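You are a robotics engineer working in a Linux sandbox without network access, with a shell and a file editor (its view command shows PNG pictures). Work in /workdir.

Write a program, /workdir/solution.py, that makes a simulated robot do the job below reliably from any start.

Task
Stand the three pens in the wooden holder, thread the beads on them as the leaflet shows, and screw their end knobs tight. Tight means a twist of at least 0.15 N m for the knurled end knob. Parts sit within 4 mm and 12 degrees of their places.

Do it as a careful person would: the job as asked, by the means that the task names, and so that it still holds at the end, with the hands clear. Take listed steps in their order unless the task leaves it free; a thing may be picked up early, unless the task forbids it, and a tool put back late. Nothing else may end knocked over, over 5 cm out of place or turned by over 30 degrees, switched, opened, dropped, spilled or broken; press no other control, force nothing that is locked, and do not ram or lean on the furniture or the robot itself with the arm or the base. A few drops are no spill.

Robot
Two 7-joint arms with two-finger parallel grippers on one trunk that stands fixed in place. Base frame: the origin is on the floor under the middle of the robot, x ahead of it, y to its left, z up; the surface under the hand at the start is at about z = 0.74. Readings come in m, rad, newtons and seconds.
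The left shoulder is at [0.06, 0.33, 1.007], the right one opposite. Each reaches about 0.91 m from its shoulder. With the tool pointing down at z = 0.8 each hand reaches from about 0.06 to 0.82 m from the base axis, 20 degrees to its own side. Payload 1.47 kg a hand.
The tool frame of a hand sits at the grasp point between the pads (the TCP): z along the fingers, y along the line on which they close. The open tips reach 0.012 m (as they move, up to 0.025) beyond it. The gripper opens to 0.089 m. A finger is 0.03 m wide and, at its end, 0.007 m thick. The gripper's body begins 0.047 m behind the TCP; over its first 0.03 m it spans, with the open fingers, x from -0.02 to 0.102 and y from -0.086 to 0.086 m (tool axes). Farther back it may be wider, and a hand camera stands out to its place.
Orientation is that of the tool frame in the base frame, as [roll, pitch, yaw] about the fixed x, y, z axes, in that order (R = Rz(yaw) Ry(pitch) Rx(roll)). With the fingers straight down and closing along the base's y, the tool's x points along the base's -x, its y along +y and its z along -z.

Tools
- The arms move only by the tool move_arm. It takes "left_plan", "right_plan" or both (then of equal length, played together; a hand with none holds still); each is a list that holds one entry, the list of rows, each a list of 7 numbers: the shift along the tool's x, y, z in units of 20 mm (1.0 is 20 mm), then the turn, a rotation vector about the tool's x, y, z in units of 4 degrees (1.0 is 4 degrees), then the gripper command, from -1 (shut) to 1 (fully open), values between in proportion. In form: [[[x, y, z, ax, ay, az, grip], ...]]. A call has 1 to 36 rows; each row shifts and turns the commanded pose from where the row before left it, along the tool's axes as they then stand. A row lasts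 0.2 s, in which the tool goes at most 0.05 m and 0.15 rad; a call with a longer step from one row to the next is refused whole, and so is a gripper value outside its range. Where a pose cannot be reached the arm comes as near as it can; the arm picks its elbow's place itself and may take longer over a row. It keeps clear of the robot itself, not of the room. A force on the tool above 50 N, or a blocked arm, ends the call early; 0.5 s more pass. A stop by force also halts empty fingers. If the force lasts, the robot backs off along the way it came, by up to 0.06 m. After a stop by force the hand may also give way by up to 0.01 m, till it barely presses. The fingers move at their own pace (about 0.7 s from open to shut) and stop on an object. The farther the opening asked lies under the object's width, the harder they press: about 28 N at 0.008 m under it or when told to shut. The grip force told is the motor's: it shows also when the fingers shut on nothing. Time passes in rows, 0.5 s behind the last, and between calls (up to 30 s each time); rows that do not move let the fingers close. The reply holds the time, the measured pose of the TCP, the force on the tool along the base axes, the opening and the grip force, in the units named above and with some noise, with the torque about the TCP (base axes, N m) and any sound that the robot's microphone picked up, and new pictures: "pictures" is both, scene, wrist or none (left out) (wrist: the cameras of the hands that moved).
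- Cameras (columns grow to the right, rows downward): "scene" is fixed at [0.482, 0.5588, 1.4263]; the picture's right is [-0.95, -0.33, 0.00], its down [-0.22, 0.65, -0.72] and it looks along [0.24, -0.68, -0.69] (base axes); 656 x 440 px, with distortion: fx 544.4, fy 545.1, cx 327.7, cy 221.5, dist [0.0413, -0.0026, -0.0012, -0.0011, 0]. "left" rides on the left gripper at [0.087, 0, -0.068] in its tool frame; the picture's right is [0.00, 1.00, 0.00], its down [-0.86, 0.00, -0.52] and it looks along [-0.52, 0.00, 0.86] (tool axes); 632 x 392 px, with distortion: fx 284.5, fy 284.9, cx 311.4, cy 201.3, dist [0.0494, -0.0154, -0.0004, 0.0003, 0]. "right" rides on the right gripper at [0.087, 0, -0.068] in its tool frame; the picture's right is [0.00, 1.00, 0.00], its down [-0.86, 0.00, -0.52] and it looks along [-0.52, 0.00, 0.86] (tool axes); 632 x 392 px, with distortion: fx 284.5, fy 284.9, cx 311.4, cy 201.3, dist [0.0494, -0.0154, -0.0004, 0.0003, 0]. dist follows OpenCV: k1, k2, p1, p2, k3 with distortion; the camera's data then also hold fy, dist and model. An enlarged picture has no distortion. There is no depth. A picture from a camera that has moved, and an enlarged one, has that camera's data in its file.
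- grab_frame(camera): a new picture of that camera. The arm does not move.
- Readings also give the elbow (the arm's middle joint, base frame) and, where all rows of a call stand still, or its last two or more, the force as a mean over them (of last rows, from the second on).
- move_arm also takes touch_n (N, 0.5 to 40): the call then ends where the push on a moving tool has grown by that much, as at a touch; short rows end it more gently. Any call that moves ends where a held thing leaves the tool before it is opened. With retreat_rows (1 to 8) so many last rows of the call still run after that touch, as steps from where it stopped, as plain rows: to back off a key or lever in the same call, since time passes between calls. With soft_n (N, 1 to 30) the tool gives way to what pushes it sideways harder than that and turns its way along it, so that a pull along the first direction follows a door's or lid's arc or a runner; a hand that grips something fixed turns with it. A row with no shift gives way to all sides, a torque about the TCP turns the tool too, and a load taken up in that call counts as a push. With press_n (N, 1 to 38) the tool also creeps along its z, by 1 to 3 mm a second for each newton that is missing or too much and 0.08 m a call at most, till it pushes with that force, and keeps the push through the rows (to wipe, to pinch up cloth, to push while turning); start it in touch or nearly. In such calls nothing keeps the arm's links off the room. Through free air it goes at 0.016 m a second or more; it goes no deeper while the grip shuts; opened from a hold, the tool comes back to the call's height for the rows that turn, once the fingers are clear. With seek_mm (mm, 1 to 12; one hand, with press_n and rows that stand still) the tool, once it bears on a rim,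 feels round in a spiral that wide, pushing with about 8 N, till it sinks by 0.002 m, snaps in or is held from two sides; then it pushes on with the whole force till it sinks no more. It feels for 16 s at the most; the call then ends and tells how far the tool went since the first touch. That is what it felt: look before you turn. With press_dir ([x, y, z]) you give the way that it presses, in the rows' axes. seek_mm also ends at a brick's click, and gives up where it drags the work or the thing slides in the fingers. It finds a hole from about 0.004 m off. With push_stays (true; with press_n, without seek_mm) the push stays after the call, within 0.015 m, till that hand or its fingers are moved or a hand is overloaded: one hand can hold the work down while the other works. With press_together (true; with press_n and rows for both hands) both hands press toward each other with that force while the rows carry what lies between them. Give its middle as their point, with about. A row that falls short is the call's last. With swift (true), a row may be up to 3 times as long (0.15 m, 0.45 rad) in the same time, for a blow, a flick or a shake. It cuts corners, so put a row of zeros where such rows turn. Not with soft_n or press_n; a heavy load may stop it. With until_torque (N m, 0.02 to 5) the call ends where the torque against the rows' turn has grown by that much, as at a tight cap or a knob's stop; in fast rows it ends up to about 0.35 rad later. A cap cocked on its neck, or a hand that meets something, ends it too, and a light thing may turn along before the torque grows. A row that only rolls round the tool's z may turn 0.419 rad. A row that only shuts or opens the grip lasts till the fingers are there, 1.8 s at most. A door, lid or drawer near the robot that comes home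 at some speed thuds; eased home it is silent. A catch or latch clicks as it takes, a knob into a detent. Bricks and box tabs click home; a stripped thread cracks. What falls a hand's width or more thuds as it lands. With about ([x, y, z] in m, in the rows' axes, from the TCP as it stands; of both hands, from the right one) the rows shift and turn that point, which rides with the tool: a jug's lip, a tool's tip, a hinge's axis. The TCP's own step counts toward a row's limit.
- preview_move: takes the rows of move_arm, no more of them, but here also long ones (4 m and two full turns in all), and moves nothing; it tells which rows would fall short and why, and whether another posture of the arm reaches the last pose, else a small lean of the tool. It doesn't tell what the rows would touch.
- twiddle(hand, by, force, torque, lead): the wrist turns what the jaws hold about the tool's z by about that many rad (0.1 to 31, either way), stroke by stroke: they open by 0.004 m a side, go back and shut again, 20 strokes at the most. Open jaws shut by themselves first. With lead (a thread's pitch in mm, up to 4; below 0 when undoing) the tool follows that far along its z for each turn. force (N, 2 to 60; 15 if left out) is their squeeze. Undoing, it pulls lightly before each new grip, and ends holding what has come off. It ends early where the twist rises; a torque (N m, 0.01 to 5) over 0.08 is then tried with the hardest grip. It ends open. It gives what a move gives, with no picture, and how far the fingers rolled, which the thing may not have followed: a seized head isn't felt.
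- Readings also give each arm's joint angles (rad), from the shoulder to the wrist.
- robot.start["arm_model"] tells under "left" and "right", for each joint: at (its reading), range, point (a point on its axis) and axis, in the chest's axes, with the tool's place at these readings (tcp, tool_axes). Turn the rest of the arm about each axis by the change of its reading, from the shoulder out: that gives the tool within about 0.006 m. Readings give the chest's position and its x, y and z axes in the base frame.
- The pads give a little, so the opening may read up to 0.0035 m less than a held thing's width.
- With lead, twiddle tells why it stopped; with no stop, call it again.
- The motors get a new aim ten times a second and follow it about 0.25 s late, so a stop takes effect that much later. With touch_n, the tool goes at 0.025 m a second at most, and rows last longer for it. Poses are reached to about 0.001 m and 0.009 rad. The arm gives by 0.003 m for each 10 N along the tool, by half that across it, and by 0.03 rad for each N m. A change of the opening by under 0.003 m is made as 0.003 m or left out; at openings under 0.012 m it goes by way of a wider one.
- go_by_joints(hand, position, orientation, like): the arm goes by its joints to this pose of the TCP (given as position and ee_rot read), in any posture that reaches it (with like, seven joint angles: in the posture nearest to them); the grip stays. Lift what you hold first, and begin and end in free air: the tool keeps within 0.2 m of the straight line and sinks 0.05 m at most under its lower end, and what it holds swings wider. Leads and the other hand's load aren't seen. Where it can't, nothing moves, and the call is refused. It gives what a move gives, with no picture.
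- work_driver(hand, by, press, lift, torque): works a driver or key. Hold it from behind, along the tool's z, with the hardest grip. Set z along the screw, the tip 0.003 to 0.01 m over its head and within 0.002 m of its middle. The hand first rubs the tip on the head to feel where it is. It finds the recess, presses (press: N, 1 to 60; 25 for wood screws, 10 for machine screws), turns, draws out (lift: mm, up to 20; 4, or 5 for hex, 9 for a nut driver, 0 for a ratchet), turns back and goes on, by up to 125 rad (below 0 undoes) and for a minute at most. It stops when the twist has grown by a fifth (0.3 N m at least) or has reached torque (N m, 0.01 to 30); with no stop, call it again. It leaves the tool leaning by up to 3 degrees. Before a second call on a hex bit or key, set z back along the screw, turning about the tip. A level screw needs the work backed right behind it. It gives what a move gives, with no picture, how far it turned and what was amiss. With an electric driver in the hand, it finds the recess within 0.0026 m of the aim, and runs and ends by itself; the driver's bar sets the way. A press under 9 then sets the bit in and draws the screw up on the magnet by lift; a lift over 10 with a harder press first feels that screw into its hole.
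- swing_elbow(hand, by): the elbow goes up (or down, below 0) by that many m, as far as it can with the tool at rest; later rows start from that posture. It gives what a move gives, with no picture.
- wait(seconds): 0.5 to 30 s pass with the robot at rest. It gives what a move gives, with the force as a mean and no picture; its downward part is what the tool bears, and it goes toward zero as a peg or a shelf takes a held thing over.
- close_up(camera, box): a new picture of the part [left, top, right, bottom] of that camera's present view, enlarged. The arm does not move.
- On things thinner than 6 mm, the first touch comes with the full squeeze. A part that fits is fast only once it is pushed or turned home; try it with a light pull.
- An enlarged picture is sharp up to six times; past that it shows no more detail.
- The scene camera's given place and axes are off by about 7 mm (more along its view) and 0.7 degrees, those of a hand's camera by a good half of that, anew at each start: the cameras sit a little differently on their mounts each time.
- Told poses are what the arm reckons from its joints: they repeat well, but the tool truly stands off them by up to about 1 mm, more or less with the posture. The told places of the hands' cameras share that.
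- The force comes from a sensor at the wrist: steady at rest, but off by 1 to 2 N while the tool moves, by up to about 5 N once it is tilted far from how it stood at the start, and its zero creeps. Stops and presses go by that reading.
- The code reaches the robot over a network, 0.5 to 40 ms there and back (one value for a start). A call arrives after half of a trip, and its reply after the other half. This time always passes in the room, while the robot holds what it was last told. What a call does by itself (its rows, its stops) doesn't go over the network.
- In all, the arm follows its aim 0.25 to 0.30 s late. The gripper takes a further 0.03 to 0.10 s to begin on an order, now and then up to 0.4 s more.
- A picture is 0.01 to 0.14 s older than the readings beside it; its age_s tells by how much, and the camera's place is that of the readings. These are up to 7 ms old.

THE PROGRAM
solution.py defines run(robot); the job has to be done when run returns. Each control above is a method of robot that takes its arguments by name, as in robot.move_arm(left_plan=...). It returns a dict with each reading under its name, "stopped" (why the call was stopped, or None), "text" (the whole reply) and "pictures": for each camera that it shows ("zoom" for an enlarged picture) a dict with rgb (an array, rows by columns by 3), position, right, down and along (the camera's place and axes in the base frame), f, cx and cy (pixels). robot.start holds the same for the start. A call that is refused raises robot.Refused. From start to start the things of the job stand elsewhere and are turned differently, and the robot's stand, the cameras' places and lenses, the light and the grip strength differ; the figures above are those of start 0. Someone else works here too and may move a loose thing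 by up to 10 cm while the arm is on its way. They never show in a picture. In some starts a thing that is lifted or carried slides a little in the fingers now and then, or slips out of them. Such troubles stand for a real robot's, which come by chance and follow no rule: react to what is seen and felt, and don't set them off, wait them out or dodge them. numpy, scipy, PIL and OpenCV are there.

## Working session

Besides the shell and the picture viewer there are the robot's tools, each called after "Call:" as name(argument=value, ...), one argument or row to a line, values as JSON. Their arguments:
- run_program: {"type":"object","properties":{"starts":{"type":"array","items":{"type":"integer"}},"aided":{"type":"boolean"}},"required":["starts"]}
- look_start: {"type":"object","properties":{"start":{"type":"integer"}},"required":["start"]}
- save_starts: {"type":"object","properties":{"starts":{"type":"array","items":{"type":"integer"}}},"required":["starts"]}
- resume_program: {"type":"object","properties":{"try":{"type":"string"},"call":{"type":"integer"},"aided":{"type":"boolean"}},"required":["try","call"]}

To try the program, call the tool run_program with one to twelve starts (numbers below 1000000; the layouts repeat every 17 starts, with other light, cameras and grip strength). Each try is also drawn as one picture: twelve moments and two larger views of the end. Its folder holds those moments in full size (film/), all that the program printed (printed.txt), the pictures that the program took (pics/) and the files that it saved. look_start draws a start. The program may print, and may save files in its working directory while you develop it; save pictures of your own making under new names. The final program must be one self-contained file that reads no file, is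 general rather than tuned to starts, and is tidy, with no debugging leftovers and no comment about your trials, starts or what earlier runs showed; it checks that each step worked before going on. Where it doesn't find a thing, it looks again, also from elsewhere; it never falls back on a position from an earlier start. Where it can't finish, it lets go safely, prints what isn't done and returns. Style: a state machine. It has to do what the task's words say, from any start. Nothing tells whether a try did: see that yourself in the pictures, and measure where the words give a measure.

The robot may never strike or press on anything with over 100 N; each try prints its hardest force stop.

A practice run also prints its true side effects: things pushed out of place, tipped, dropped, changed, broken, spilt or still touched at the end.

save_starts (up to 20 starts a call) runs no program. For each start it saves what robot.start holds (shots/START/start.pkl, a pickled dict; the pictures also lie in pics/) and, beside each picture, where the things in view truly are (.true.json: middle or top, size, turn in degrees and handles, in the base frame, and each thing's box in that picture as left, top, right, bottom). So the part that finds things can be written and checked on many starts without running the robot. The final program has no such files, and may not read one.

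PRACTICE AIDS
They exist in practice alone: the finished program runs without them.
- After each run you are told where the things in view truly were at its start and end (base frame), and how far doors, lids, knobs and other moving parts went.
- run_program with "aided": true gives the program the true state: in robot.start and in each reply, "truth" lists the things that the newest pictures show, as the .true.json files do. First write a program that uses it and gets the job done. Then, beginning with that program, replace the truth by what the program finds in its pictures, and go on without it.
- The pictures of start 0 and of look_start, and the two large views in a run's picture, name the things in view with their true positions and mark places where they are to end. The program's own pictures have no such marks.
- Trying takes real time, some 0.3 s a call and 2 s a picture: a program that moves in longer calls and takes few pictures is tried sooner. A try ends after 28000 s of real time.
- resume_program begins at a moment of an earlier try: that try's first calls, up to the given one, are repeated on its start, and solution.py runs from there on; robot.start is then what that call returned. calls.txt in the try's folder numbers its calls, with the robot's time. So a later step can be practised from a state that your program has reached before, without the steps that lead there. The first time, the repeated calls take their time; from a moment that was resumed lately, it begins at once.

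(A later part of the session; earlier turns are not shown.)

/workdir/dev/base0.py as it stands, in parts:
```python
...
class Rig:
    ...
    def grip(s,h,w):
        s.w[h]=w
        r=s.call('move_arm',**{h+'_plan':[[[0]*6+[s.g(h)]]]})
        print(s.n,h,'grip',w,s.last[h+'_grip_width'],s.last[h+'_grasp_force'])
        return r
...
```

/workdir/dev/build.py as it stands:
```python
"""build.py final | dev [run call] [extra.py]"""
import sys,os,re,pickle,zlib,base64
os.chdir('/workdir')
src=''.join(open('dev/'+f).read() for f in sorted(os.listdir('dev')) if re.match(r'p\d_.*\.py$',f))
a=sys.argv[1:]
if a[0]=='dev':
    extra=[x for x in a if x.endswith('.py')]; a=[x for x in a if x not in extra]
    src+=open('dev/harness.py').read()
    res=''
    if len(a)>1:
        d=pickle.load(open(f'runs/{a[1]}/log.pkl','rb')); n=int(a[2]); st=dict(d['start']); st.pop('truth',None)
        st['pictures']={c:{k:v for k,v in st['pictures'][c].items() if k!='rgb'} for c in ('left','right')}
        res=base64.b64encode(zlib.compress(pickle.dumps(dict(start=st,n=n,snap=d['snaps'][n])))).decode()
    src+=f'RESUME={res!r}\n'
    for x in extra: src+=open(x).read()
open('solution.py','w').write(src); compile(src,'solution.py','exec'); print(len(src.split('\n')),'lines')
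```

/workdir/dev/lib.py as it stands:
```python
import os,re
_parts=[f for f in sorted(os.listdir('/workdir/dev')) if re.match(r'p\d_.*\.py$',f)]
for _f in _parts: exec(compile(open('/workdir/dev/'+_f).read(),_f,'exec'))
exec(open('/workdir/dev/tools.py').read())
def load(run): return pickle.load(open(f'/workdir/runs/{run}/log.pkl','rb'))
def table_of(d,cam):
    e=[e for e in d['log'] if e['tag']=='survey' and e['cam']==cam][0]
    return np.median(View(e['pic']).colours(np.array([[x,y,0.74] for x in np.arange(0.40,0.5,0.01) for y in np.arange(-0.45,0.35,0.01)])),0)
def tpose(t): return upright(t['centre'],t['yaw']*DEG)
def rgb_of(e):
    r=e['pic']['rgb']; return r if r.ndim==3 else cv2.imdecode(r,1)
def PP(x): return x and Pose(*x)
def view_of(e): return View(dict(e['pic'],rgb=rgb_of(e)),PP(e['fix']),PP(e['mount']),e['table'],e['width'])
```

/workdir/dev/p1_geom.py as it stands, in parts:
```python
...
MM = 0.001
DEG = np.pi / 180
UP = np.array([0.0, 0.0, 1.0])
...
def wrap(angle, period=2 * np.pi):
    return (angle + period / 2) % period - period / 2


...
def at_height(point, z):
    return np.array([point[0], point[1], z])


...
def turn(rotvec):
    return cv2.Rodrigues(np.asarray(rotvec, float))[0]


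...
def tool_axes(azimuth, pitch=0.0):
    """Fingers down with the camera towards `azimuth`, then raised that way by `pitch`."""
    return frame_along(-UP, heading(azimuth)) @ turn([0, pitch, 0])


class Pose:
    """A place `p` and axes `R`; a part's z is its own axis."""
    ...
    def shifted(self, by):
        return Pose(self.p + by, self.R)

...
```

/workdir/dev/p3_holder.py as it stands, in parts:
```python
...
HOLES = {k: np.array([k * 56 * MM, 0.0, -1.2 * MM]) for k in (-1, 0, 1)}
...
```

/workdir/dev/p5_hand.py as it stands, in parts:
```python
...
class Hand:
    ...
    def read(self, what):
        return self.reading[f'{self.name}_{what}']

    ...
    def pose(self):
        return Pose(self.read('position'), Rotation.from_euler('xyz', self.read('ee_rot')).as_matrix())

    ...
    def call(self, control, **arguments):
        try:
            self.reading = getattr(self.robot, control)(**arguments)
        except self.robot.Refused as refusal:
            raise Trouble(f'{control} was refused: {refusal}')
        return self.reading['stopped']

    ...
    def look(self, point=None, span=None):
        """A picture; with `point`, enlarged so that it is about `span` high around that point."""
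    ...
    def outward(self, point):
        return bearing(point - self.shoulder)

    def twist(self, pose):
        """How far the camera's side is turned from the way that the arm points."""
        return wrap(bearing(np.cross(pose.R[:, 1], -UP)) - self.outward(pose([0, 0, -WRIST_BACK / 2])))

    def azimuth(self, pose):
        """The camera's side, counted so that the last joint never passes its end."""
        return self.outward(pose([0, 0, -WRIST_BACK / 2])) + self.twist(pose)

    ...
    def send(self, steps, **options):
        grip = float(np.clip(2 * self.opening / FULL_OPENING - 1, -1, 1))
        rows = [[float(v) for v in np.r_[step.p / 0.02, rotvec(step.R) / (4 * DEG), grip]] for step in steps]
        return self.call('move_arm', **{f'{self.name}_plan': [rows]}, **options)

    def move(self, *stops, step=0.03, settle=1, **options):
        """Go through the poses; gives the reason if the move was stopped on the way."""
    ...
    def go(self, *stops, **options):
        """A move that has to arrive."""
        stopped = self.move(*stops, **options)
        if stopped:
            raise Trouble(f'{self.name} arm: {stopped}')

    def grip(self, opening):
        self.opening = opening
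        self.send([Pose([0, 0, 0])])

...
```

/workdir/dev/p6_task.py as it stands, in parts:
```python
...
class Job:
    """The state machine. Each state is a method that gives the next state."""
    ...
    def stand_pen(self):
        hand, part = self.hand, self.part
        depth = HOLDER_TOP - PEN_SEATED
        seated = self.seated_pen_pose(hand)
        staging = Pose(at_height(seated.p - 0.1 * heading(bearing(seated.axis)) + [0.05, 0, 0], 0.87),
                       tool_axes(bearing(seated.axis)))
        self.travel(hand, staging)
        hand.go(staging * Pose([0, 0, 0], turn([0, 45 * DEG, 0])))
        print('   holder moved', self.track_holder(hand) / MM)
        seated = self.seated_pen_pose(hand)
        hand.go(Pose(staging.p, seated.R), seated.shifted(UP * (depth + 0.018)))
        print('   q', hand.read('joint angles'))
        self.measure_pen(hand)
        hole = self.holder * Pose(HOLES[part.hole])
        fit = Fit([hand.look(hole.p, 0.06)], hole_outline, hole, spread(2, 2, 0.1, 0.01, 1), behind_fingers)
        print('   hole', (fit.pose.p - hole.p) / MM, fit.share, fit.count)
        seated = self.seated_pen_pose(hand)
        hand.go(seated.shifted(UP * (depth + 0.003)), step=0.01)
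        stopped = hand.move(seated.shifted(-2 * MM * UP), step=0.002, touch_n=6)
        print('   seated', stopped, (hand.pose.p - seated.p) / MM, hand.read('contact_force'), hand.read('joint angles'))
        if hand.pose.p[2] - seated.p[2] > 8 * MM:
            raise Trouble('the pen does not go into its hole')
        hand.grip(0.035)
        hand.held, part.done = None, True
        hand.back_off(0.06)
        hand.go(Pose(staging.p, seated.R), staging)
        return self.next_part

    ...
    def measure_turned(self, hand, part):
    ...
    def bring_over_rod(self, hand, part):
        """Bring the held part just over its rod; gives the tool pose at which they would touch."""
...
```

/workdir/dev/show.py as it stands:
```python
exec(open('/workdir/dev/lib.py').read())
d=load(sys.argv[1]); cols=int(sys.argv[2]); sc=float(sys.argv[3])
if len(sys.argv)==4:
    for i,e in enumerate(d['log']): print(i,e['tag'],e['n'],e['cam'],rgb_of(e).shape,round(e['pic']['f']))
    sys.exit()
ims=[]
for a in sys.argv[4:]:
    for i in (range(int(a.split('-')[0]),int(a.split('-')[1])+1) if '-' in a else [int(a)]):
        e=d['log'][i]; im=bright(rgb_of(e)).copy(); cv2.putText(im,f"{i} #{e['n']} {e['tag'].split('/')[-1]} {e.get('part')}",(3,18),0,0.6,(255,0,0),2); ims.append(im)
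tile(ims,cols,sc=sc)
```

Call:
resume_program(
  try="012_start4",
  call=200,
)

```text
start 4: the program ran to its end; ended at 443 s after 103 calls; force stops 0; side effects: beading knob2 is still touched; picture: runs/013_start4/film.png
truly, at the start (base frame, m): wooden pen holder middle [0.662, 0.021, 0.761], turned 88.0 degrees; pink bead pen middle [0.65, 0.226, 0.758], turned -2.0 degrees; white round bead middle [0.637, -0.208, 0.752], turned -89.0 degrees; red flower bead middle [0.575, -0.118, 0.752], turned -89.0 degrees; yellow round bead middle [0.697, -0.253, 0.752], turned -89.0 degrees; teal bead pen middle [0.648, 0.17, 0.758], turned -2.0 degrees; orange round bead middle [0.577, -0.255, 0.752], turned -89.0 degrees; white flower bead middle [0.696, -0.162, 0.752], turned -89.0 degrees; blue round bead middle [0.635, -0.116, 0.752], turned -89.0 degrees; purple bead pen middle [0.652, 0.282, 0.758], turned -2.0 degrees; green round bead middle [0.576, -0.163, 0.752], turned -89.0 degrees; yellow flower bead middle [0.637, -0.255, 0.752], turned -89.0 degrees; pink round bead middle [0.695, -0.115, 0.752], turned -89.0 degrees; knurled end knob middle [0.55, 0.286, 0.752], turned 88.0 degrees; knurled end knob middle [0.548, 0.23, 0.752], turned 88.0 degrees; knurled end knob middle [0.546, 0.174, 0.752], turned 88.0 degrees
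truly, at the end (base frame, m): wooden pen holder middle [0.42, 0.017, 0.761], turned 31.0 degrees; pink bead pen middle [0.371, -0.01, 0.816], turned -89.0 degrees; red flower bead middle [0.371, -0.009, 0.856], turned -66.0 degrees; yellow round bead middle [0.371, -0.008, 0.872], turned -62.0 degrees; white flower bead middle [0.419, 0.018, 0.856], turned -60.0 degrees; blue round bead middle [0.418, 0.019, 0.872], turned -69.0 degrees; yellow flower bead middle [0.467, 0.048, 0.856], turned -59.0 degrees; pink round bead middle [0.466, 0.049, 0.872], turned -68.0 degrees; knurled end knob middle [0.55, 0.286, 0.752], turned 88.0 degrees; knurled end knob middle [0.372, -0.007, 0.898], turned 124.0 degrees; knurled end knob middle [0.546, 0.174, 0.752], turned 88.0 degrees; folded pink t-shirt middle [0.578, -0.431, 0.771], turned -89.0 degrees; folded green t-shirt middle [0.586, -0.426, 0.75], turned -91.0 degrees; blue flower bead middle [0.576, -0.209, 0.752], turned -89.0 degrees; beige bead tray middle [0.636, -0.184, 0.746], turned -89.0 degrees; black round bead middle [0.636, -0.161, 0.752], turned -89.0 degrees
, -0.1]
== 248 find_part blue round bead t=373
   candidate [ 0.578 -0.21   0.752] {'mouth': 1.0, 'flat': 0.2, 'rim': 0.29, 'bore': 0.95} [0.55, 0.98]
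   candidate [ 0.634 -0.116  0.752] {'mouth': 0.99, 'flat': 0.99, 'rim': 0.97, 'bore': 0.96} [0.98, 0.6]
== 252 pick_turned blue round bead t=377
   part [ 0.288  0.837 -0.017] [ 0.635 -0.115  0.753] {'mouth': 0.91, 'flat': 0.71, 'rim': 0.93, 'bore': 0.98}
   part [0.172 0.031 0.149] [ 0.635 -0.115  0.753] {'mouth': 0.91, 'rim': 0.87, 'flat': 0.84}
== 259 thread_bead blue round bead t=385
   holder moved 0.6848993462881814
   rod [-1.613  1.027  0.001] 0.79 {'top': 0.63, 'edge': 0.99, 'rod': 0.96}
   held [ 0.314 -0.182 17.862] [-0.159 -0.182  0.206] [ 0.001 -0.002 -1.   ] {'mouth': 0.83, 'rim': 0.91, 'flat': 0.95} 0.0187
   miss [-0.545  0.828  3.538]
   on None [-0.145  0.528 -7.562] [-0.1, 0.2, -0.1]
   home None [-0.145  0.828 -0.162] [-0.1, 0.2, 0.1]
== 268 find_part pink round bead t=397
   candidate [ 0.694 -0.114  0.752] {'mouth': 0.98, 'flat': 0.93, 'rim': 0.96, 'bore': 0.96} [0.96, 0.59]
== 271 pick_turned pink round bead t=401
   part [ 0.734  1.056 -0.312] [ 0.695 -0.114  0.753] {'mouth': 0.81, 'flat': 0.69, 'rim': 0.95, 'bore': 0.96}
   part [ 0.405 -0.027 -0.248] [ 0.695 -0.114  0.753] {'mouth': 0.89, 'rim': 0.92, 'flat': 0.85}
== 278 thread_bead pink round bead t=410
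   holder moved 0.367575528809741
   rod [-1.552  2.336 -0.003] 0.81 {'top': 0.66, 'edge': 0.97, 'rod': 0.97}
   held [-0.087 -0.194 18.475] [-0.49  -0.194  0.043] [-0.001 -0.001 -1.   ] {'mouth': 0.87, 'rim': 0.94, 'flat': 0.81} 0.0187
   miss [0.198 0.843 2.328]
   on None [ 0.198  0.143 -7.272] [-0.1, 0.1, 0.1]
   home None [0.098 0.343 0.328] [-0.4, 0.1, 0.2]
== 287 find_part knob of the pink pen t=421
   candidate [0.547 0.231 0.752] {'flat': 1.0, 'shoulder': 0.85, 'rim': 0.86} [0.89]
== 291 pick_turned knob of the pink pen t=428
   part [ 0.129 -0.14   1.014] [0.547 0.231 0.751] {'flat': 0.96, 'shoulder': 0.66, 'rim': 0.67}
   part [-0.172 -0.076  0.465] [0.547 0.231 0.752] {'flat': 0.95, 'shoulder': 0.65, 'rim': 0.64}
== 298 screw_knob knob of the pink pen t=436
   holder moved 0.7692348138550239
   rod [-1.029  2.538  0.005] 0.87 {'top': 0.67, 'edge': 0.96, 'rod': 0.94}
   held [-0.436  0.2   18.073] [-0.467  0.2    0.505] [ 0.037 -0.003 -0.999] {'flat': 0.88, 'shoulder': 0.69, 'rim': 0.8} 0.0139
   miss [ 0.535 -0.183  3.518]
margins {'left': (0.73, 'q4', 201, ''), 'right': (0.72, 'q4', 288, 'find_part/use/park/travel')}
```

```bash
cd /workdir && cat > dev/x1.py <<'E'
def screw_knob(self):
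    hand, part = self.hand, self.part
    touching = self.bring_over_rod(hand, part)
    def rep(tag):
        r=hand.reading
        print(tag,(hand.pose.p-touching.p)/MM,'az',round(hand.azimuth(hand.pose)/DEG,1),'F',hand.read('contact_force'),'T',hand.read('ft_torque'),'w',hand.width,hand.read('grasp_force'),'t',r['clock'],r['stopped'])
    stopped = hand.move(touching.shifted(-8 * MM * UP), step=0.001, settle=0, touch_n=3)
    rep('touch')
    hand.call('wait',seconds=0.5); rep('wait')
    self.measure_turned(hand,part)
    for k in range(3):
        a=hand.aim
        hand.move(a*Pose([0,0,0],turn([0,0,0.6])),press_n=3)
        rep('turn')
    self.measure_turned(hand,part)
    for k in range(3):
        hand.call('twiddle',hand='left',by=3.0,lead=1.0,torque=0.06)
        rep('twiddle'); print([l for l in hand.reading['text'].split('\n') if not l.startswith(('left_','right_','chest','clock'))])
        hand.look(touching(hand.held.p),0.05)
        try: self.measure_turned(hand,part)
        except Trouble as e: print(e)
    return None
Job.screw_knob=screw_knob
E
python dev/build.py dev 013_start4 298 dev/x1.py; sed -n '296,300p' runs/013_start4/calls.txt
```

```text
1390 lines
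296 433.8 s close_up
297 434.8 s move_arm
298 436.1 s move_arm
299 440.3 s move_arm
300 440.4 s grab_frame
```

Call:
resume_program(
  try="013_start4",
  call=298,
)

```text
start 4: the program ran to its end; ended at 504 s after 22 calls; force stops 0; side effects: none; picture: runs/014_start4/film.png
truly, at the start (base frame, m): wooden pen holder middle [0.662, 0.021, 0.761], turned 88.0 degrees; pink bead pen middle [0.65, 0.226, 0.758], turned -2.0 degrees; white round bead middle [0.637, -0.208, 0.752], turned -89.0 degrees; red flower bead middle [0.575, -0.118, 0.752], turned -89.0 degrees; yellow round bead middle [0.697, -0.253, 0.752], turned -89.0 degrees; teal bead pen middle [0.648, 0.17, 0.758], turned -2.0 degrees; orange round bead middle [0.577, -0.255, 0.752], turned -89.0 degrees; white flower bead middle [0.696, -0.162, 0.752], turned -89.0 degrees; blue round bead middle [0.635, -0.116, 0.752], turned -89.0 degrees; purple bead pen middle [0.652, 0.282, 0.758], turned -2.0 degrees; green round bead middle [0.576, -0.163, 0.752], turned -89.0 degrees; yellow flower bead middle [0.637, -0.255, 0.752], turned -89.0 degrees; pink round bead middle [0.695, -0.115, 0.752], turned -89.0 degrees; knurled end knob middle [0.55, 0.286, 0.752], turned 88.0 degrees; knurled end knob middle [0.548, 0.23, 0.752], turned 88.0 degrees; knurled end knob middle [0.546, 0.174, 0.752], turned 88.0 degrees
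truly, at the end (base frame, m): wooden pen holder middle [0.419, 0.02, 0.761], turned 29.0 degrees; pink bead pen middle [0.37, -0.007, 0.816], turned -93.0 degrees; red flower bead middle [0.369, -0.009, 0.856], turned -71.0 degrees; yellow round bead middle [0.369, -0.008, 0.872], turned -82.0 degrees; blue round bead middle [0.417, 0.022, 0.872], turned -71.0 degrees; knurled end knob middle [0.55, 0.286, 0.752], turned 88.0 degrees; knurled end knob middle [0.37, -0.009, 0.891], turned -121.0 degrees; knurled end knob middle [0.546, 0.174, 0.752], turned 88.0 degrees; folded pink t-shirt middle [0.578, -0.431, 0.771], turned -89.0 degrees; folded green t-shirt middle [0.586, -0.426, 0.75], turned -91.0 degrees; blue flower bead middle [0.576, -0.209, 0.752], turned -89.0 degrees; beige bead tray middle [0.636, -0.184, 0.746], turned -89.0 degrees; black round bead middle [0.636, -0.161, 0.752], turned -89.0 degrees; red round bead middle [0.696, -0.206, 0.752], turned -89.0 degrees; grey pen tray middle [0.628, 0.227, 0.748], turned -92.0 degrees
== 299 screw_knob knob of the pink pen t=437
   holder moved 0.5216469315103486
   rod [-1.039  2.648  0.003] 0.88 {'top': 0.71, 'edge': 0.97, 'rod': 0.92}
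   held [-0.402  0.191 18.043] [-0.433  0.191  0.475] [ 0.036 -0.005 -0.999] {'flat': 0.88, 'shoulder': 0.69, 'rim': 0.82} 0.0139
   miss [ 0.225 -0.501  2.951]
   [call 305 move_arm stopped: stopped in row 9 (left hand): the force on the tool changed by as much as was asked; the commanded pose now lies on the row's line, as far along as the tool got]
touch [ 1.225 -0.401 -3.049] az 30.7 F [0.6, -0.7, 0.8] T [-0.07, 0.1, 0.0] w 0.0137 27.7 t 446.1 stopped in row 9 (left hand): the force on the tool changed by as much as was asked; the commanded pose now lies on the row's line, as far along as the tool got
wait [ 1.325  0.099 -2.949] az 30.7 F [0.6, -1.3, 0.5] T [-0.11, 0.12, 0.0] w 0.0137 27.4 t 447.1 None
   held [-0.155  0.131 17.975] [ 0.247 -0.059 -0.067] [ 0.086 -0.013 -0.996] {'flat': 0.86, 'shoulder': 0.87, 'rim': 0.9} 0.0137
turn [ 0.925 -0.901 -3.149] az -3.5 F [0.9, -1.8, 3.5] T [-0.12, 0.1, 0.01] w 0.0139 28.4 t 449.1 None
turn [ 0.825 -0.501 -3.249] az -37.9 F [0.2, -1.6, 3.4] T [-0.13, 0.09, 0.01] w 0.0139 27.7 t 451.1 None
turn [ 0.825 -0.301 -3.249] az -72.5 F [0.1, -0.4, 3.8] T [-0.05, 0.13, 0.01] w 0.0139 28.1 t 453.0 None
   held [-0.479  0.02  17.962] [-0.324 -0.111 -0.014] [ 0.019 -0.034 -0.999] {'flat': 0.88, 'shoulder': 0.63, 'rim': 0.81} 0.0139
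twiddle [ 0.325 -0.801 -4.349] az 116.0 F [0.5, -0.4, -0.1] T [0.04, 0.07, 0.01] w 0.0216 0.0 t 460.9 None
['fingers rolled: 3.002', 'strokes: 2']
   held [ 0.43   0.735 17.117] [ 0.909  0.715 -0.844] [ 0.045  0.025 -0.999] {'flat': 0.88, 'shoulder': 0.56, 'rim': 0.65} 0.0216
twiddle [-0.375 -1.901 -4.549] az 123.8 F [0.6, 0.0, 0.3] T [-0.02, 0.09, 0.0] w 0.0221 0.0 t 482.7 None
['fingers rolled: 3.002', 'strokes: 3']
   held [-2.455  0.434 17.33 ] [-2.885 -0.301  0.213] [ 0.025  0.018 -1.   ] {'flat': 0.85, 'shoulder': 0.51, 'rim': 0.65} 0.0221
twiddle [ 0.125 -1.501 -5.049] az 132.0 F [0.7, -0.1, 0.2] T [0.0, 0.11, 0.0] w 0.0221 0.1 t 503.6 None
['fingers rolled: 3.002', 'strokes: 3']
   held [-1.278  0.242 16.901] [ 1.177 -0.192 -0.429] [ 0.035  0.02  -0.999] {'flat': 0.82, 'shoulder': 0.46, 'rim': 0.66} 0.0221
margins {'left': (0.31, 'q7', 312, 'screw_knob'), 'right': (0.72, 'q4', 299, '')}
```

```bash
cd /workdir && cat > dev/x1.py <<'E'
def screw_knob(self):
    hand, part = self.hand, self.part
    touching = self.bring_over_rod(hand, part)
    def rep(tag):
        r=hand.reading
        print(tag,(hand.pose.p-touching.p)/MM,'az',round(hand.azimuth(hand.pose)/DEG,1),'F',hand.read('contact_force'),'T',hand.read('ft_torque'),'w',hand.width,hand.read('grasp_force'),'t',r['clock'],r['stopped'])
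    def tr():
        v=hand.robot.grab_frame(camera='scene')
        for t in v.get('truth',[]):
            if 'holder' in t['name'] or 'knob' in t['name'] and t['centre'][2]>0.8: print('    ',{k:x for k,x in t.items() if k not in('box','size')})
    stopped = hand.move(touching.shifted(-8 * MM * UP), step=0.001, settle=0, touch_n=3)
    rep('touch')
    for k in range(3):
        hand.call('twiddle',hand='left',by=31.0 if k==0 else 15,lead=0.5,torque=0.22)
        rep('twiddle'); print([l for l in hand.reading['text'].split('\n') if not l.startswith(('left_','right_','chest','clock'))], [k for k in hand.reading if not k.startswith(('left_','right_','chest','clock'))])
        tr()
        try: self.measure_turned(hand,part)
        except Trouble as e: print(e)
    return None
Job.screw_knob=screw_knob
E
python dev/build.py dev 013_start4 298 dev/x1.py
```

```text
1387 lines
```

Call:
resume_program(
  try="013_start4",
  call=298,
  aided=true,
)

```text
start 4: the program ran to its end; ended at 508 s after 9 calls; force stops 0; side effects: none; picture: runs/015_start4/film.png
truly, at the start (base frame, m): wooden pen holder middle [0.662, 0.021, 0.761], turned 88.0 degrees; pink bead pen middle [0.65, 0.226, 0.758], turned -2.0 degrees; white round bead middle [0.637, -0.208, 0.752], turned -89.0 degrees; red flower bead middle [0.575, -0.118, 0.752], turned -89.0 degrees; yellow round bead middle [0.697, -0.253, 0.752], turned -89.0 degrees; teal bead pen middle [0.648, 0.17, 0.758], turned -2.0 degrees; orange round bead middle [0.577, -0.255, 0.752], turned -89.0 degrees; white flower bead middle [0.696, -0.162, 0.752], turned -89.0 degrees; blue round bead middle [0.635, -0.116, 0.752], turned -89.0 degrees; purple bead pen middle [0.652, 0.282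, 0.758], turned -2.0 degrees; green round bead middle [0.576, -0.163, 0.752], turned -89.0 degrees; yellow flower bead middle [0.637, -0.255, 0.752], turned -89.0 degrees; pink round bead middle [0.695, -0.115, 0.752], turned -89.0 degrees; knurled end knob middle [0.55, 0.286, 0.752], turned 88.0 degrees; knurled end knob middle [0.548, 0.23, 0.752], turned 88.0 degrees; knurled end knob middle [0.546, 0.174, 0.752], turned 88.0 degrees
truly, at the end (base frame, m): wooden pen holder middle [0.419, 0.021, 0.761], turned 28.0 degrees; pink bead pen middle [0.37, -0.006, 0.816], turned -92.0 degrees; red flower bead middle [0.371, -0.008, 0.856], turned -45.0 degrees; yellow round bead middle [0.371, -0.008, 0.872], turned -53.0 degrees; blue round bead middle [0.416, 0.023, 0.872], turned -71.0 degrees; yellow flower bead middle [0.467, 0.05, 0.856], turned -62.0 degrees; pink round bead middle [0.466, 0.051, 0.872], turned -71.0 degrees; knurled end knob middle [0.55, 0.286, 0.752], turned 88.0 degrees; knurled end knob middle [0.372, -0.008, 0.89], turned 55.0 degrees; knurled end knob middle [0.546, 0.174, 0.752], turned 88.0 degrees; folded pink t-shirt middle [0.578, -0.431, 0.771], turned -89.0 degrees; folded green t-shirt middle [0.586, -0.426, 0.75], turned -91.0 degrees; blue flower bead middle [0.576, -0.209, 0.752], turned -89.0 degrees; beige bead tray middle [0.636, -0.184, 0.746], turned -89.0 degrees; black round bead middle [0.636, -0.161, 0.752], turned -89.0 degrees; red round bead middle [0.696, -0.206, 0.752], turned -89.0 degrees
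== 299 screw_knob knob of the pink pen t=437
   holder moved 0.49704973547009396
   rod [-1.069  2.566  0.004] 0.88 {'edge': 0.97, 'rod': 0.93, 'top': 0.69}
   held [-0.394  0.204 18.032] [-0.425  0.204  0.464] [ 0.036 -0.004 -0.999] {'flat': 0.88, 'shoulder': 0.75, 'rim': 0.81} 0.0139
   miss [ 0.447 -0.233  2.661]
   [call 305 move_arm stopped: stopped in row 9 (left hand): the force on the tool changed by as much as was asked; the commanded pose now lies on the row's line, as far along as the tool got]
touch [ 0.947 -0.533 -2.939] az 30.9 F [0.4, -0.2, 0.9] T [-0.05, 0.14, 0.01] w 0.0137 27.7 t 446.1 stopped in row 9 (left hand): the force on the tool changed by as much as was asked; the commanded pose now lies on the row's line, as far along as the tool got
twiddle [ 0.647  2.067 -4.539] az -224.5 F [0.9, -0.1, 0.2] T [0.0, 0.12, 0.01] w 0.0216 0.1 t 507.9 None
['fingers rolled: 20.595', 'strokes: 7'] ['stopped', 'text', 'fingers rolled', 'strokes', 'truth', 'pictures']
n(state and getattr(job,state.__name__))
         ~~~~~~~^^^^^^^^^^^^^^^^^^^^^^^^^^^^^^^^^^^^^^^
  File "solution.py", line 886, in run
    state = state()
  File "solution.py", line 1357, in g
    rec.snaps[rec.n]=_snap(job,f); print('== %d %s %s t=%.0f'%(rec.n,name,job.part.name if job.part else '',job.hand.reading['clock'])); return f()
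                                                                                                                                                ~^^
  File "solution.py", line 1382, in screw_knob
    tr()
    ~~^^
  File "solution.py", line 1374, in tr
    v=hand.robot.grab_frame(camera='scene')
  File "solution.py", line 1306, in g
    h=getattr(s.job,k.get('camera',c)); p=dict(p); p['rgb']=cv2.imencode('.jpg',p['rgb'],[1,97,cv2.IMWRITE_JPEG_SAMPLING_FACTOR,cv2.IMWRITE_JPEG_SAMPLING_FACTOR_444])[1]
AttributeError: 'Job' object has no attribute 'scene'

margins {'left': (0.02, 'q7', 306, 'screw_knob'), 'right': (0.72, 'q4', 299, '')}
```

```bash
cd /workdir && sed -i "s/h=getattr(s.job,k.get('camera',c)); p=dict(p)/h=getattr(s.job,k.get('camera',c),s.job.hand); p=dict(p)/" dev/harness.py && sed -i "s/print(\[l for l in hand.reading\['text'\].split('\\\\n') if not l.startswith(('left_','right_','chest','clock'))\], \[k for k in hand.reading if not k.startswith(('left_','right_','chest','clock'))\])/print([l for l in hand.reading['text'].split('\\\\n') if not l.startswith(('left_','right_','chest','clock'))])/" dev/x1.py && python dev/build.py dev 013_start4 298 dev/x1.py
```

```text
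1387 lines
```

Call:
resume_program(
  try="013_start4",
  call=298,
  aided=true,
)

```text
start 4: the program ran to its end; ended at 590 s after 16 calls; force stops 0; side effects: none; picture: runs/016_start4/film.png
truly, at the start (base frame, m): wooden pen holder middle [0.662, 0.021, 0.761], turned 88.0 degrees; pink bead pen middle [0.65, 0.226, 0.758], turned -2.0 degrees; white round bead middle [0.637, -0.208, 0.752], turned -89.0 degrees; red flower bead middle [0.575, -0.118, 0.752], turned -89.0 degrees; yellow round bead middle [0.697, -0.253, 0.752], turned -89.0 degrees; teal bead pen middle [0.648, 0.17, 0.758], turned -2.0 degrees; orange round bead middle [0.577, -0.255, 0.752], turned -89.0 degrees; white flower bead middle [0.696, -0.162, 0.752], turned -89.0 degrees; blue round bead middle [0.635, -0.116, 0.752], turned -89.0 degrees; purple bead pen middle [0.652, 0.282, 0.758], turned -2.0 degrees; green round bead middle [0.576, -0.163, 0.752], turned -89.0 degrees; yellow flower bead middle [0.637, -0.255, 0.752], turned -89.0 degrees; pink round bead middle [0.695, -0.115, 0.752], turned -89.0 degrees; knurled end knob middle [0.55, 0.286, 0.752], turned 88.0 degrees; knurled end knob middle [0.548, 0.23, 0.752], turned 88.0 degrees; knurled end knob middle [0.546, 0.174, 0.752], turned 88.0 degrees
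truly, at the end (base frame, m): wooden pen holder middle [0.419, 0.021, 0.761], turned 28.0 degrees; pink bead pen middle [0.37, -0.005, 0.816], turned -96.0 degrees; red flower bead middle [0.369, -0.006, 0.856], turned -80.0 degrees; yellow round bead middle [0.37, -0.005, 0.872], turned -76.0 degrees; teal bead pen middle [0.418, 0.022, 0.816], turned -92.0 degrees; orange round bead middle [0.417, 0.021, 0.84], turned -66.0 degrees; white flower bead middle [0.417, 0.022, 0.856], turned -62.0 degrees; blue round bead middle [0.416, 0.022, 0.872], turned -71.0 degrees; yellow flower bead middle [0.467, 0.05, 0.856], turned -62.0 degrees; pink round bead middle [0.466, 0.051, 0.872], turned -71.0 degrees; knurled end knob middle [0.55, 0.286, 0.752], turned 88.0 degrees; knurled end knob middle [0.37, -0.006, 0.888], turned 96.0 degrees; knurled end knob middle [0.546, 0.174, 0.752], turned 88.0 degrees; folded pink t-shirt middle [0.578, -0.431, 0.771], turned -89.0 degrees; folded green t-shirt middle [0.586, -0.426, 0.75], turned -91.0 degrees; blue flower bead middle [0.576, -0.209, 0.752], turned -89.0 degrees
}
   held [-0.407  0.203 18.044] [-0.439  0.203  0.476] [ 0.037 -0.004 -0.999] {'rim': 0.8, 'shoulder': 0.76, 'flat': 0.88} 0.0139
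   miss [ 0.587 -0.043  2.449]
   [call 305 move_arm stopped: stopped in row 10 (left hand): the force on the tool changed by as much as was asked; the commanded pose now lies on the row's line, as far along as the tool got]
touch [ 0.787 -0.743 -2.951] az 30.9 F [0.7, -0.2, 0.8] T [-0.04, 0.16, 0.01] w 0.0137 28.0 t 446.2 stopped in row 10 (left hand): the force on the tool changed by as much as was asked; the commanded pose now lies on the row's line, as far along as the tool got
twiddle [-1.213  0.757 -5.451] az -224.9 F [0.8, -0.1, 0.1] T [0.0, 0.11, 0.01] w 0.0216 0.1 t 507.8 None
['fingers rolled: 20.595', 'strokes: 7']
     {'name': 'wooden pen holder', 'centre': [0.419, 0.021, 0.761], 'yaw': 28.0, 'tilt': 0, 'foot_top_z': [0.74, 0.782]}
     {'name': 'knurled end knob', 'centre': [0.371, -0.008, 0.89], 'yaw': 55.0, 'tilt': 2, 'foot_top_z': [0.881, 0.898]}
   held [-3.973  0.672 17.803] [-3.565  0.469 -0.241] [ 0.013  0.009 -1.   ] {'rim': 0.57, 'shoulder': 0.48, 'flat': 0.85} 0.0216
twiddle [-2.113  2.257 -7.851] az -184.9 F [0.8, 0.2, 0.1] T [-0.05, 0.12, 0.0] w 0.0221 0.1 t 564.6 None
['fingers rolled: 14.992', 'strokes: 6']
     {'name': 'wooden pen holder', 'centre': [0.419, 0.021, 0.761], 'yaw': 28.0, 'tilt': 0, 'foot_top_z': [0.74, 0.782]}
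     {'name': 'knurled end knob', 'centre': [0.368, -0.006, 0.888], 'yaw': -79.0, 'tilt': 1, 'foot_top_z': [0.88, 0.896]}
   held [-2.438  0.299 17.057] [ 1.535 -0.374 -0.747] [ 0.018  0.014 -1.   ] {'rim': 0.63, 'shoulder': 0.44, 'flat': 0.86} 0.0221
   [call 312 twiddle stopped: it turns too hard, or the strokes slip, at about 0.14 N m]
twiddle [-1.813  2.557 -7.951] az -177.4 F [1.1, 0.0, 0.5] T [-0.02, 0.17, 0.0] w 0.0216 0.1 t 589.6 it turns too hard, or the strokes slip, at about 0.14 N m
['fingers rolled: 2.793', 'strokes: 3', 'stopped: it turns too hard, or the strokes slip, at about 0.14 N m']
     {'name': 'wooden pen holder', 'centre': [0.419, 0.021, 0.761], 'yaw': 28.0, 'tilt': 0, 'foot_top_z': [0.74, 0.782]}
     {'name': 'knurled end knob', 'centre': [0.37, -0.006, 0.888], 'yaw': 96.0, 'tilt': 0, 'foot_top_z': [0.88, 0.896]}
   held [-3.096 -0.161 16.847] [-0.658 -0.46  -0.21 ] [ 0.017  0.01  -1.   ] {'rim': 0.62, 'shoulder': 0.44, 'flat': 0.77} 0.0216
margins {'left': (0.02, 'q7', 306, 'screw_knob'), 'right': (0.72, 'q4', 300, 'screw_knob/bring_over_rod/travel')}
```

```bash
cd /workdir && for r in runs/01*; do echo $r $(stat -c %y $r/solution.py | cut -c12-19) $(stat -c %y $r/film.png | cut -c12-19) $(tail -1 $r/calls.txt); done; head -3 runs/016_start4/printed.txt | cut -c1-200; ls runs/016_start4/pics | tail -5
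```

```text
runs/010_start0 20:51:58 00:00:00 68 102.9 s move_arm
runs/010_start23 20:51:58 00:00:00 35 42.7 s move_arm
runs/010_start46 20:51:57 00:00:00 68 105.3 s move_arm
runs/011_start4 21:12:17 00:00:00 60 108.4 s grab_frame
runs/012_start4 21:16:36 00:00:00 206 317.2 s move_arm
runs/013_start4 21:30:09 00:00:00 303 442.7 s move_arm
runs/014_start4 21:38:54 00:00:00 320 503.6 s close_up
runs/015_start4 21:46:33 00:00:00 307 507.9 s grab_frame
runs/016_start4 21:51:32 00:00:00 314 589.7 s close_up
== 299 screw_knob knob of the pink pen t=437
   holder moved 0.4914329730449952
   rod [-1.078  2.6    0.004] 0.86 {'top': 0.68, 'rod': 0.93, 'edge': 0.97}
358_zoom.png
360_scene.json
360_scene.png
361_zoom.json
361_zoom.png
```

```bash
cd /workdir && python dev/show.py 016_start4 3 0.8 2-7
```

```text
(no output)
```

View /workdir/v/a.png

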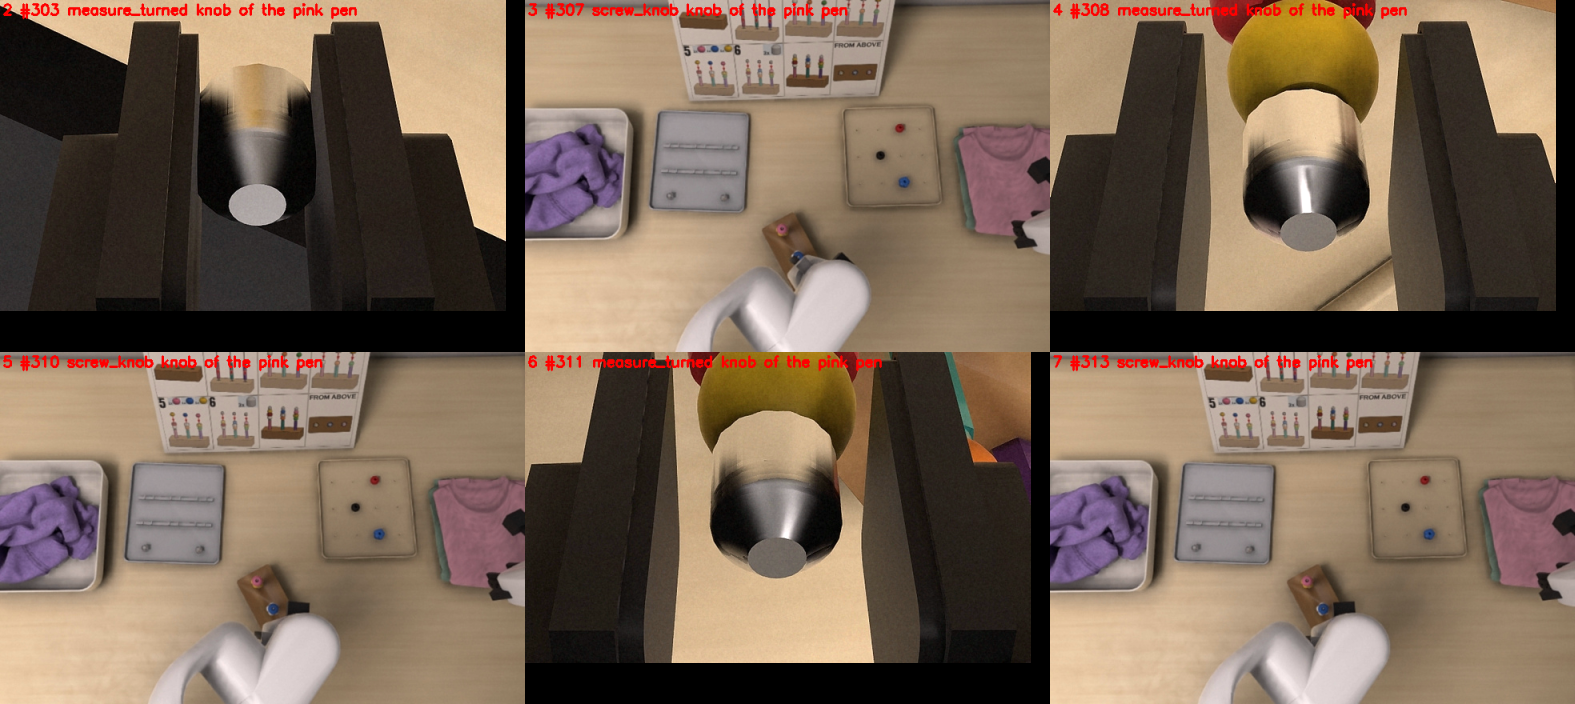

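```bash
cd /workdir && cat > dev/x1.py <<'E'
def screw_knob(self):
    hand, part = self.hand, self.part
    touching = self.bring_over_rod(hand, part)
    def rep(tag):
        r=hand.reading
        print(tag,np.round((hand.pose.p-touching.p)/MM,1),'az',round(hand.azimuth(hand.pose)/DEG,1),'F',hand.read('contact_force'),'T',hand.read('ft_torque'),'w',hand.width,hand.read('grasp_force'),'t',round(r['clock']),(r['stopped'] or '')[:60])
    def tr():
        v=hand.robot.grab_frame(camera='left')
        print('    ',[(t['name'][:6],t['centre'],t['yaw']) for t in v.get('truth',[]) if 'holder' in t['name'] or 'pink bead pen' in t['name'] or 'knob' in t['name'] and t['centre'][2]>0.8])
    def roll(by,step=0.4,**o):
        n=int(np.ceil(abs(by)/step)); s=Pose([0,0,0],turn([0,0,by/n]))
        st=hand.send([s]*n,**o)
        hand.aim=hand.pose if st else hand.aim*Pose([0,0,0],turn([0,0,by]))
        return st
    stopped = hand.move(touching.shifted(-8 * MM * UP), step=0.001, settle=0, touch_n=3)
    rep('touch')
    z0=hand.pose.p[2]; axis=self.holder(HOLES[part.hole]); total=0
    def at(tw): return Pose(at_height(axis,z0-total/2/np.pi*0.5*MM),tool_axes(hand.outward(axis)+tw))
    tw=hand.twist(hand.pose)
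    while total<45:
        by=tw+150*DEG
        st=roll(by,0.4 if total<30 else 0.15,until_torque=0.05); total+=wrap(tw-hand.twist(hand.pose)-by)+by if not st else tw-hand.twist(hand.pose)
        rep('stroke %.1f'%total)
        if st: break
        hand.grip(0.024); roll(-300*DEG); tw=150*DEG
        hand.go(at(tw)); hand.grip(0)
    tr()
    hand.grip(0.024); hand.go(at(100*DEG)); self.measure_turned(hand,part); hand.grip(0); rep('regrip')
    for k in range(16):
        roll(0.07); rep('r')
        if abs(hand.read('ft_torque')[2])>0.3: break
    tr()
    hand.grip(0.024); rep('open')
    return None
Job.screw_knob=screw_knob
E
python dev/build.py dev 013_start4 298 dev/x1.py
```

```text
1402 lines
```

Call:
resume_program(
  try="013_start4",
  call=298,
  aided=true,
)

```text
start 4: the program ran to its end; ended at 519 s after 42 calls; force stops 0; side effects: none; picture: runs/017_start4/film.png
truly, at the start (base frame, m): wooden pen holder middle [0.662, 0.021, 0.761], turned 88.0 degrees; pink bead pen middle [0.65, 0.226, 0.758], turned -2.0 degrees; white round bead middle [0.637, -0.208, 0.752], turned -89.0 degrees; red flower bead middle [0.575, -0.118, 0.752], turned -89.0 degrees; yellow round bead middle [0.697, -0.253, 0.752], turned -89.0 degrees; teal bead pen middle [0.648, 0.17, 0.758], turned -2.0 degrees; orange round bead middle [0.577, -0.255, 0.752], turned -89.0 degrees; white flower bead middle [0.696, -0.162, 0.752], turned -89.0 degrees; blue round bead middle [0.635, -0.116, 0.752], turned -89.0 degrees; purple bead pen middle [0.652, 0.282, 0.758], turned -2.0 degrees; green round bead middle [0.576, -0.163, 0.752], turned -89.0 degrees; yellow flower bead middle [0.637, -0.255, 0.752], turned -89.0 degrees; pink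 round bead middle [0.695, -0.115, 0.752], turned -89.0 degrees; knurled end knob middle [0.55, 0.286, 0.752], turned 88.0 degrees; knurled end knob middle [0.548, 0.23, 0.752], turned 88.0 degrees; knurled end knob middle [0.546, 0.174, 0.752], turned 88.0 degrees
truly, at the end (base frame, m): wooden pen holder middle [0.42, 0.017, 0.761], turned 31.0 degrees; pink bead pen middle [0.371, -0.01, 0.816], turned -89.0 degrees; white round bead middle [0.37, -0.009, 0.84], turned -62.0 degrees; red flower bead middle [0.37, -0.009, 0.856], turned -67.0 degrees; yellow round bead middle [0.37, -0.008, 0.872], turned -54.0 degrees; teal bead pen middle [0.419, 0.018, 0.816], turned -89.0 degrees; orange round bead middle [0.419, 0.018, 0.84], turned -63.0 degrees; white flower bead middle [0.419, 0.019, 0.856], turned -60.0 degrees; blue round bead middle [0.418, 0.019, 0.872], turned -69.0 degrees; purple bead pen middle [0.467, 0.047, 0.816], turned -89.0 degrees; green round bead middle [0.467, 0.048, 0.84], turned -68.0 degrees; yellow flower bead middle [0.467, 0.048, 0.856], turned -59.0 degrees; pink round bead middle [0.466, 0.049, 0.872], turned -68.0 degrees; knurled end knob middle [0.55, 0.286, 0.752], turned 88.0 degrees; knurled end knob middle [0.34, 0.032, 0.748], turned -173.0 degrees; knurled end knob middle [0.546, 0.174, 0.752], turned 88.0 degrees
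 0.88, 'rim': 0.8, 'shoulder': 0.75} 0.0139
   miss [ 0.504 -0.734  3.067]
   [call 305 move_arm stopped: stopped in row 7 (left hand): the force on the tool changed by as much as was asked; the commanded pose now lies on the row's line, as far along as the tool got]
touch [ 1.  -0.1 -0.6] az 30.9 F [0.8, -0.2, 0.6] T [0.01, 0.12, 0.01] w 0.0139 27.7 t 446 stopped in row 7 (left hand): the force on the tool changed 
stroke 4.0 [ 0.7 -0.  -0.4] az -198.2 F [0.8, -0.7, -0.1] T [0.08, 0.1, 0.0] w 0.0139 27.4 t 449 
stroke 9.2 [ 1.3 -2.2 -0.3] az -197.8 F [0.4, -0.4, 0.2] T [0.05, 0.04, 0.0] w 0.0 22.0 t 459 
stroke 14.5 [ 0.6 -2.3 -1.5] az -197.8 F [0.5, 0.0, 0.0] T [-0.01, 0.07, 0.0] w 0.0 22.9 t 469 
stroke 19.7 [ 0.5 -2.8 -1.7] az -197.9 F [0.6, 0.1, 0.0] T [-0.01, 0.1, -0.01] w 0.0 22.3 t 479 
stroke 25.0 [ 1.  -2.7 -1.9] az -197.6 F [0.3, -0.3, 2.5] T [0.04, 0.07, 0.0] w 0.0 21.9 t 489 
stroke 30.2 [ 1.7 -2.4 -2. ] az -197.7 F [0.7, 0.1, 2.5] T [-0.03, 0.1, 0.0] w 0.0 21.9 t 500 
   [call 336 move_arm stopped: stopped in row 27 (left hand): the held thing left the tool; the commanded pose is now the measured one]
stroke 34.2 [ 1.6 -3.1 -1.8] az -127.0 F [0.9, -0.1, 2.3] T [0.01, 0.13, 0.0] w 0.0 22.5 t 512 stopped in row 27 (left hand): the held thing left the tool;
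     [('wooden', [0.42, 0.017, 0.761], 31.0), ('pink b', [0.372, -0.011, 0.816], -90.0)]
   held [ 0.219 -4.781 17.979] [ 0.608 -4.987 -0.047] [ 0.055 -0.032 -0.998] {'flat': 0.08, 'rim': 0.26, 'shoulder': 0.16} 0.024
e and getattr(job,state.__name__))
         ~~~~~~~^^^^^^^^^^^^^^^^^^^^^^^^^^^^^^^^^^^^^^^
  File "solution.py", line 886, in run
    state = state()
  File "solution.py", line 1357, in g
    rec.snaps[rec.n]=_snap(job,f); print('== %d %s %s t=%.0f'%(rec.n,name,job.part.name if job.part else '',job.hand.reading['clock'])); return f()
                                                                                                                                                ~^^
  File "solution.py", line 1394, in screw_knob
    hand.grip(0.024); hand.go(at(100*DEG)); self.measure_turned(hand,part); hand.grip(0); rep('regrip')
                                            ~~~~~~~~~~~~~~~~~~~^^^^^^^^^^^
  File "solution.py", line 1223, in measure_turned
    raise Trouble(f'the {part.name} is no longer in the fingers')
<run_path>.Trouble: the knob of the pink pen is no longer in the fingers

margins {'left': (0.35, 'q7', 308, 'screw_knob'), 'right': (0.72, 'q4', 331, 'screw_knob')}
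```

```bash
cut -c1-200 /workdir/runs/017_start4/printed.txt | head -32
```

```text
== 299 screw_knob knob of the pink pen t=437
   holder moved 0.4914329730449952
   rod [-1.079  2.595  0.004] 0.86 {'rod': 0.93, 'top': 0.68, 'edge': 0.97}
   held [-0.389  0.207 18.026] [-0.42   0.207  0.458] [ 0.037 -0.004 -0.999] {'flat': 0.88, 'rim': 0.8, 'shoulder': 0.75} 0.0139
   miss [ 0.504 -0.734  3.067]
   [call 305 move_arm stopped: stopped in row 7 (left hand): the force on the tool changed by as much as was asked; the commanded pose now lies on the row's line, as far along as the tool got]
touch [ 1.  -0.1 -0.6] az 30.9 F [0.8, -0.2, 0.6] T [0.01, 0.12, 0.01] w 0.0139 27.7 t 446 stopped in row 7 (left hand): the force on the tool changed 
stroke 4.0 [ 0.7 -0.  -0.4] az -198.2 F [0.8, -0.7, -0.1] T [0.08, 0.1, 0.0] w 0.0139 27.4 t 449 
stroke 9.2 [ 1.3 -2.2 -0.3] az -197.8 F [0.4, -0.4, 0.2] T [0.05, 0.04, 0.0] w 0.0 22.0 t 459 
stroke 14.5 [ 0.6 -2.3 -1.5] az -197.8 F [0.5, 0.0, 0.0] T [-0.01, 0.07, 0.0] w 0.0 22.9 t 469 
stroke 19.7 [ 0.5 -2.8 -1.7] az -197.9 F [0.6, 0.1, 0.0] T [-0.01, 0.1, -0.01] w 0.0 22.3 t 479 
stroke 25.0 [ 1.  -2.7 -1.9] az -197.6 F [0.3, -0.3, 2.5] T [0.04, 0.07, 0.0] w 0.0 21.9 t 489 
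stroke 30.2 [ 1.7 -2.4 -2. ] az -197.7 F [0.7, 0.1, 2.5] T [-0.03, 0.1, 0.0] w 0.0 21.9 t 500 
   [call 336 move_arm stopped: stopped in row 27 (left hand): the held thing left the tool; the commanded pose is now the measured one]
stroke 34.2 [ 1.6 -3.1 -1.8] az -127.0 F [0.9, -0.1, 2.3] T [0.01, 0.13, 0.0] w 0.0 22.5 t 512 stopped in row 27 (left hand): the held thing left the tool;
     [('wooden', [0.42, 0.017, 0.761], 31.0), ('pink b', [0.372, -0.011, 0.816], -90.0)]
   held [ 0.219 -4.781 17.979] [ 0.608 -4.987 -0.047] [ 0.055 -0.032 -0.998] {'flat': 0.08, 'rim': 0.26, 'shoulder': 0.16} 0.024
e and getattr(job,state.__name__))
         ~~~~~~~^^^^^^^^^^^^^^^^^^^^^^^^^^^^^^^^^^^^^^^
  File "solution.py", line 886, in run
    state = state()
  File "solution.py", line 1357, in g
    rec.snaps[rec.n]=_snap(job,f); print('== %d %s %s t=%.0f'%(rec.n,name,job.part.name if job.part else '',job.hand.reading['clock'])); return f()
                                                                                                                                                ~^^
  File "solution.py", line 1394, in screw_knob
    hand.grip(0.024); hand.go(at(100*DEG)); self.measure_turned(hand,part); hand.grip(0); rep('regrip')
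                                            ~~~~~~~~~~~~~~~~~~~^^^^^^^^^^^
  File "solution.py", line 1223, in measure_turned
    raise Trouble(f'the {part.name} is no longer in the fingers')
<run_path>.Trouble: the knob of the pink pen is no longer in the fingers

margins {'left': (0.35, 'q7', 308, 'screw_knob'), 'right': (0.72, 'q4', 331, 'screw_knob')}
```

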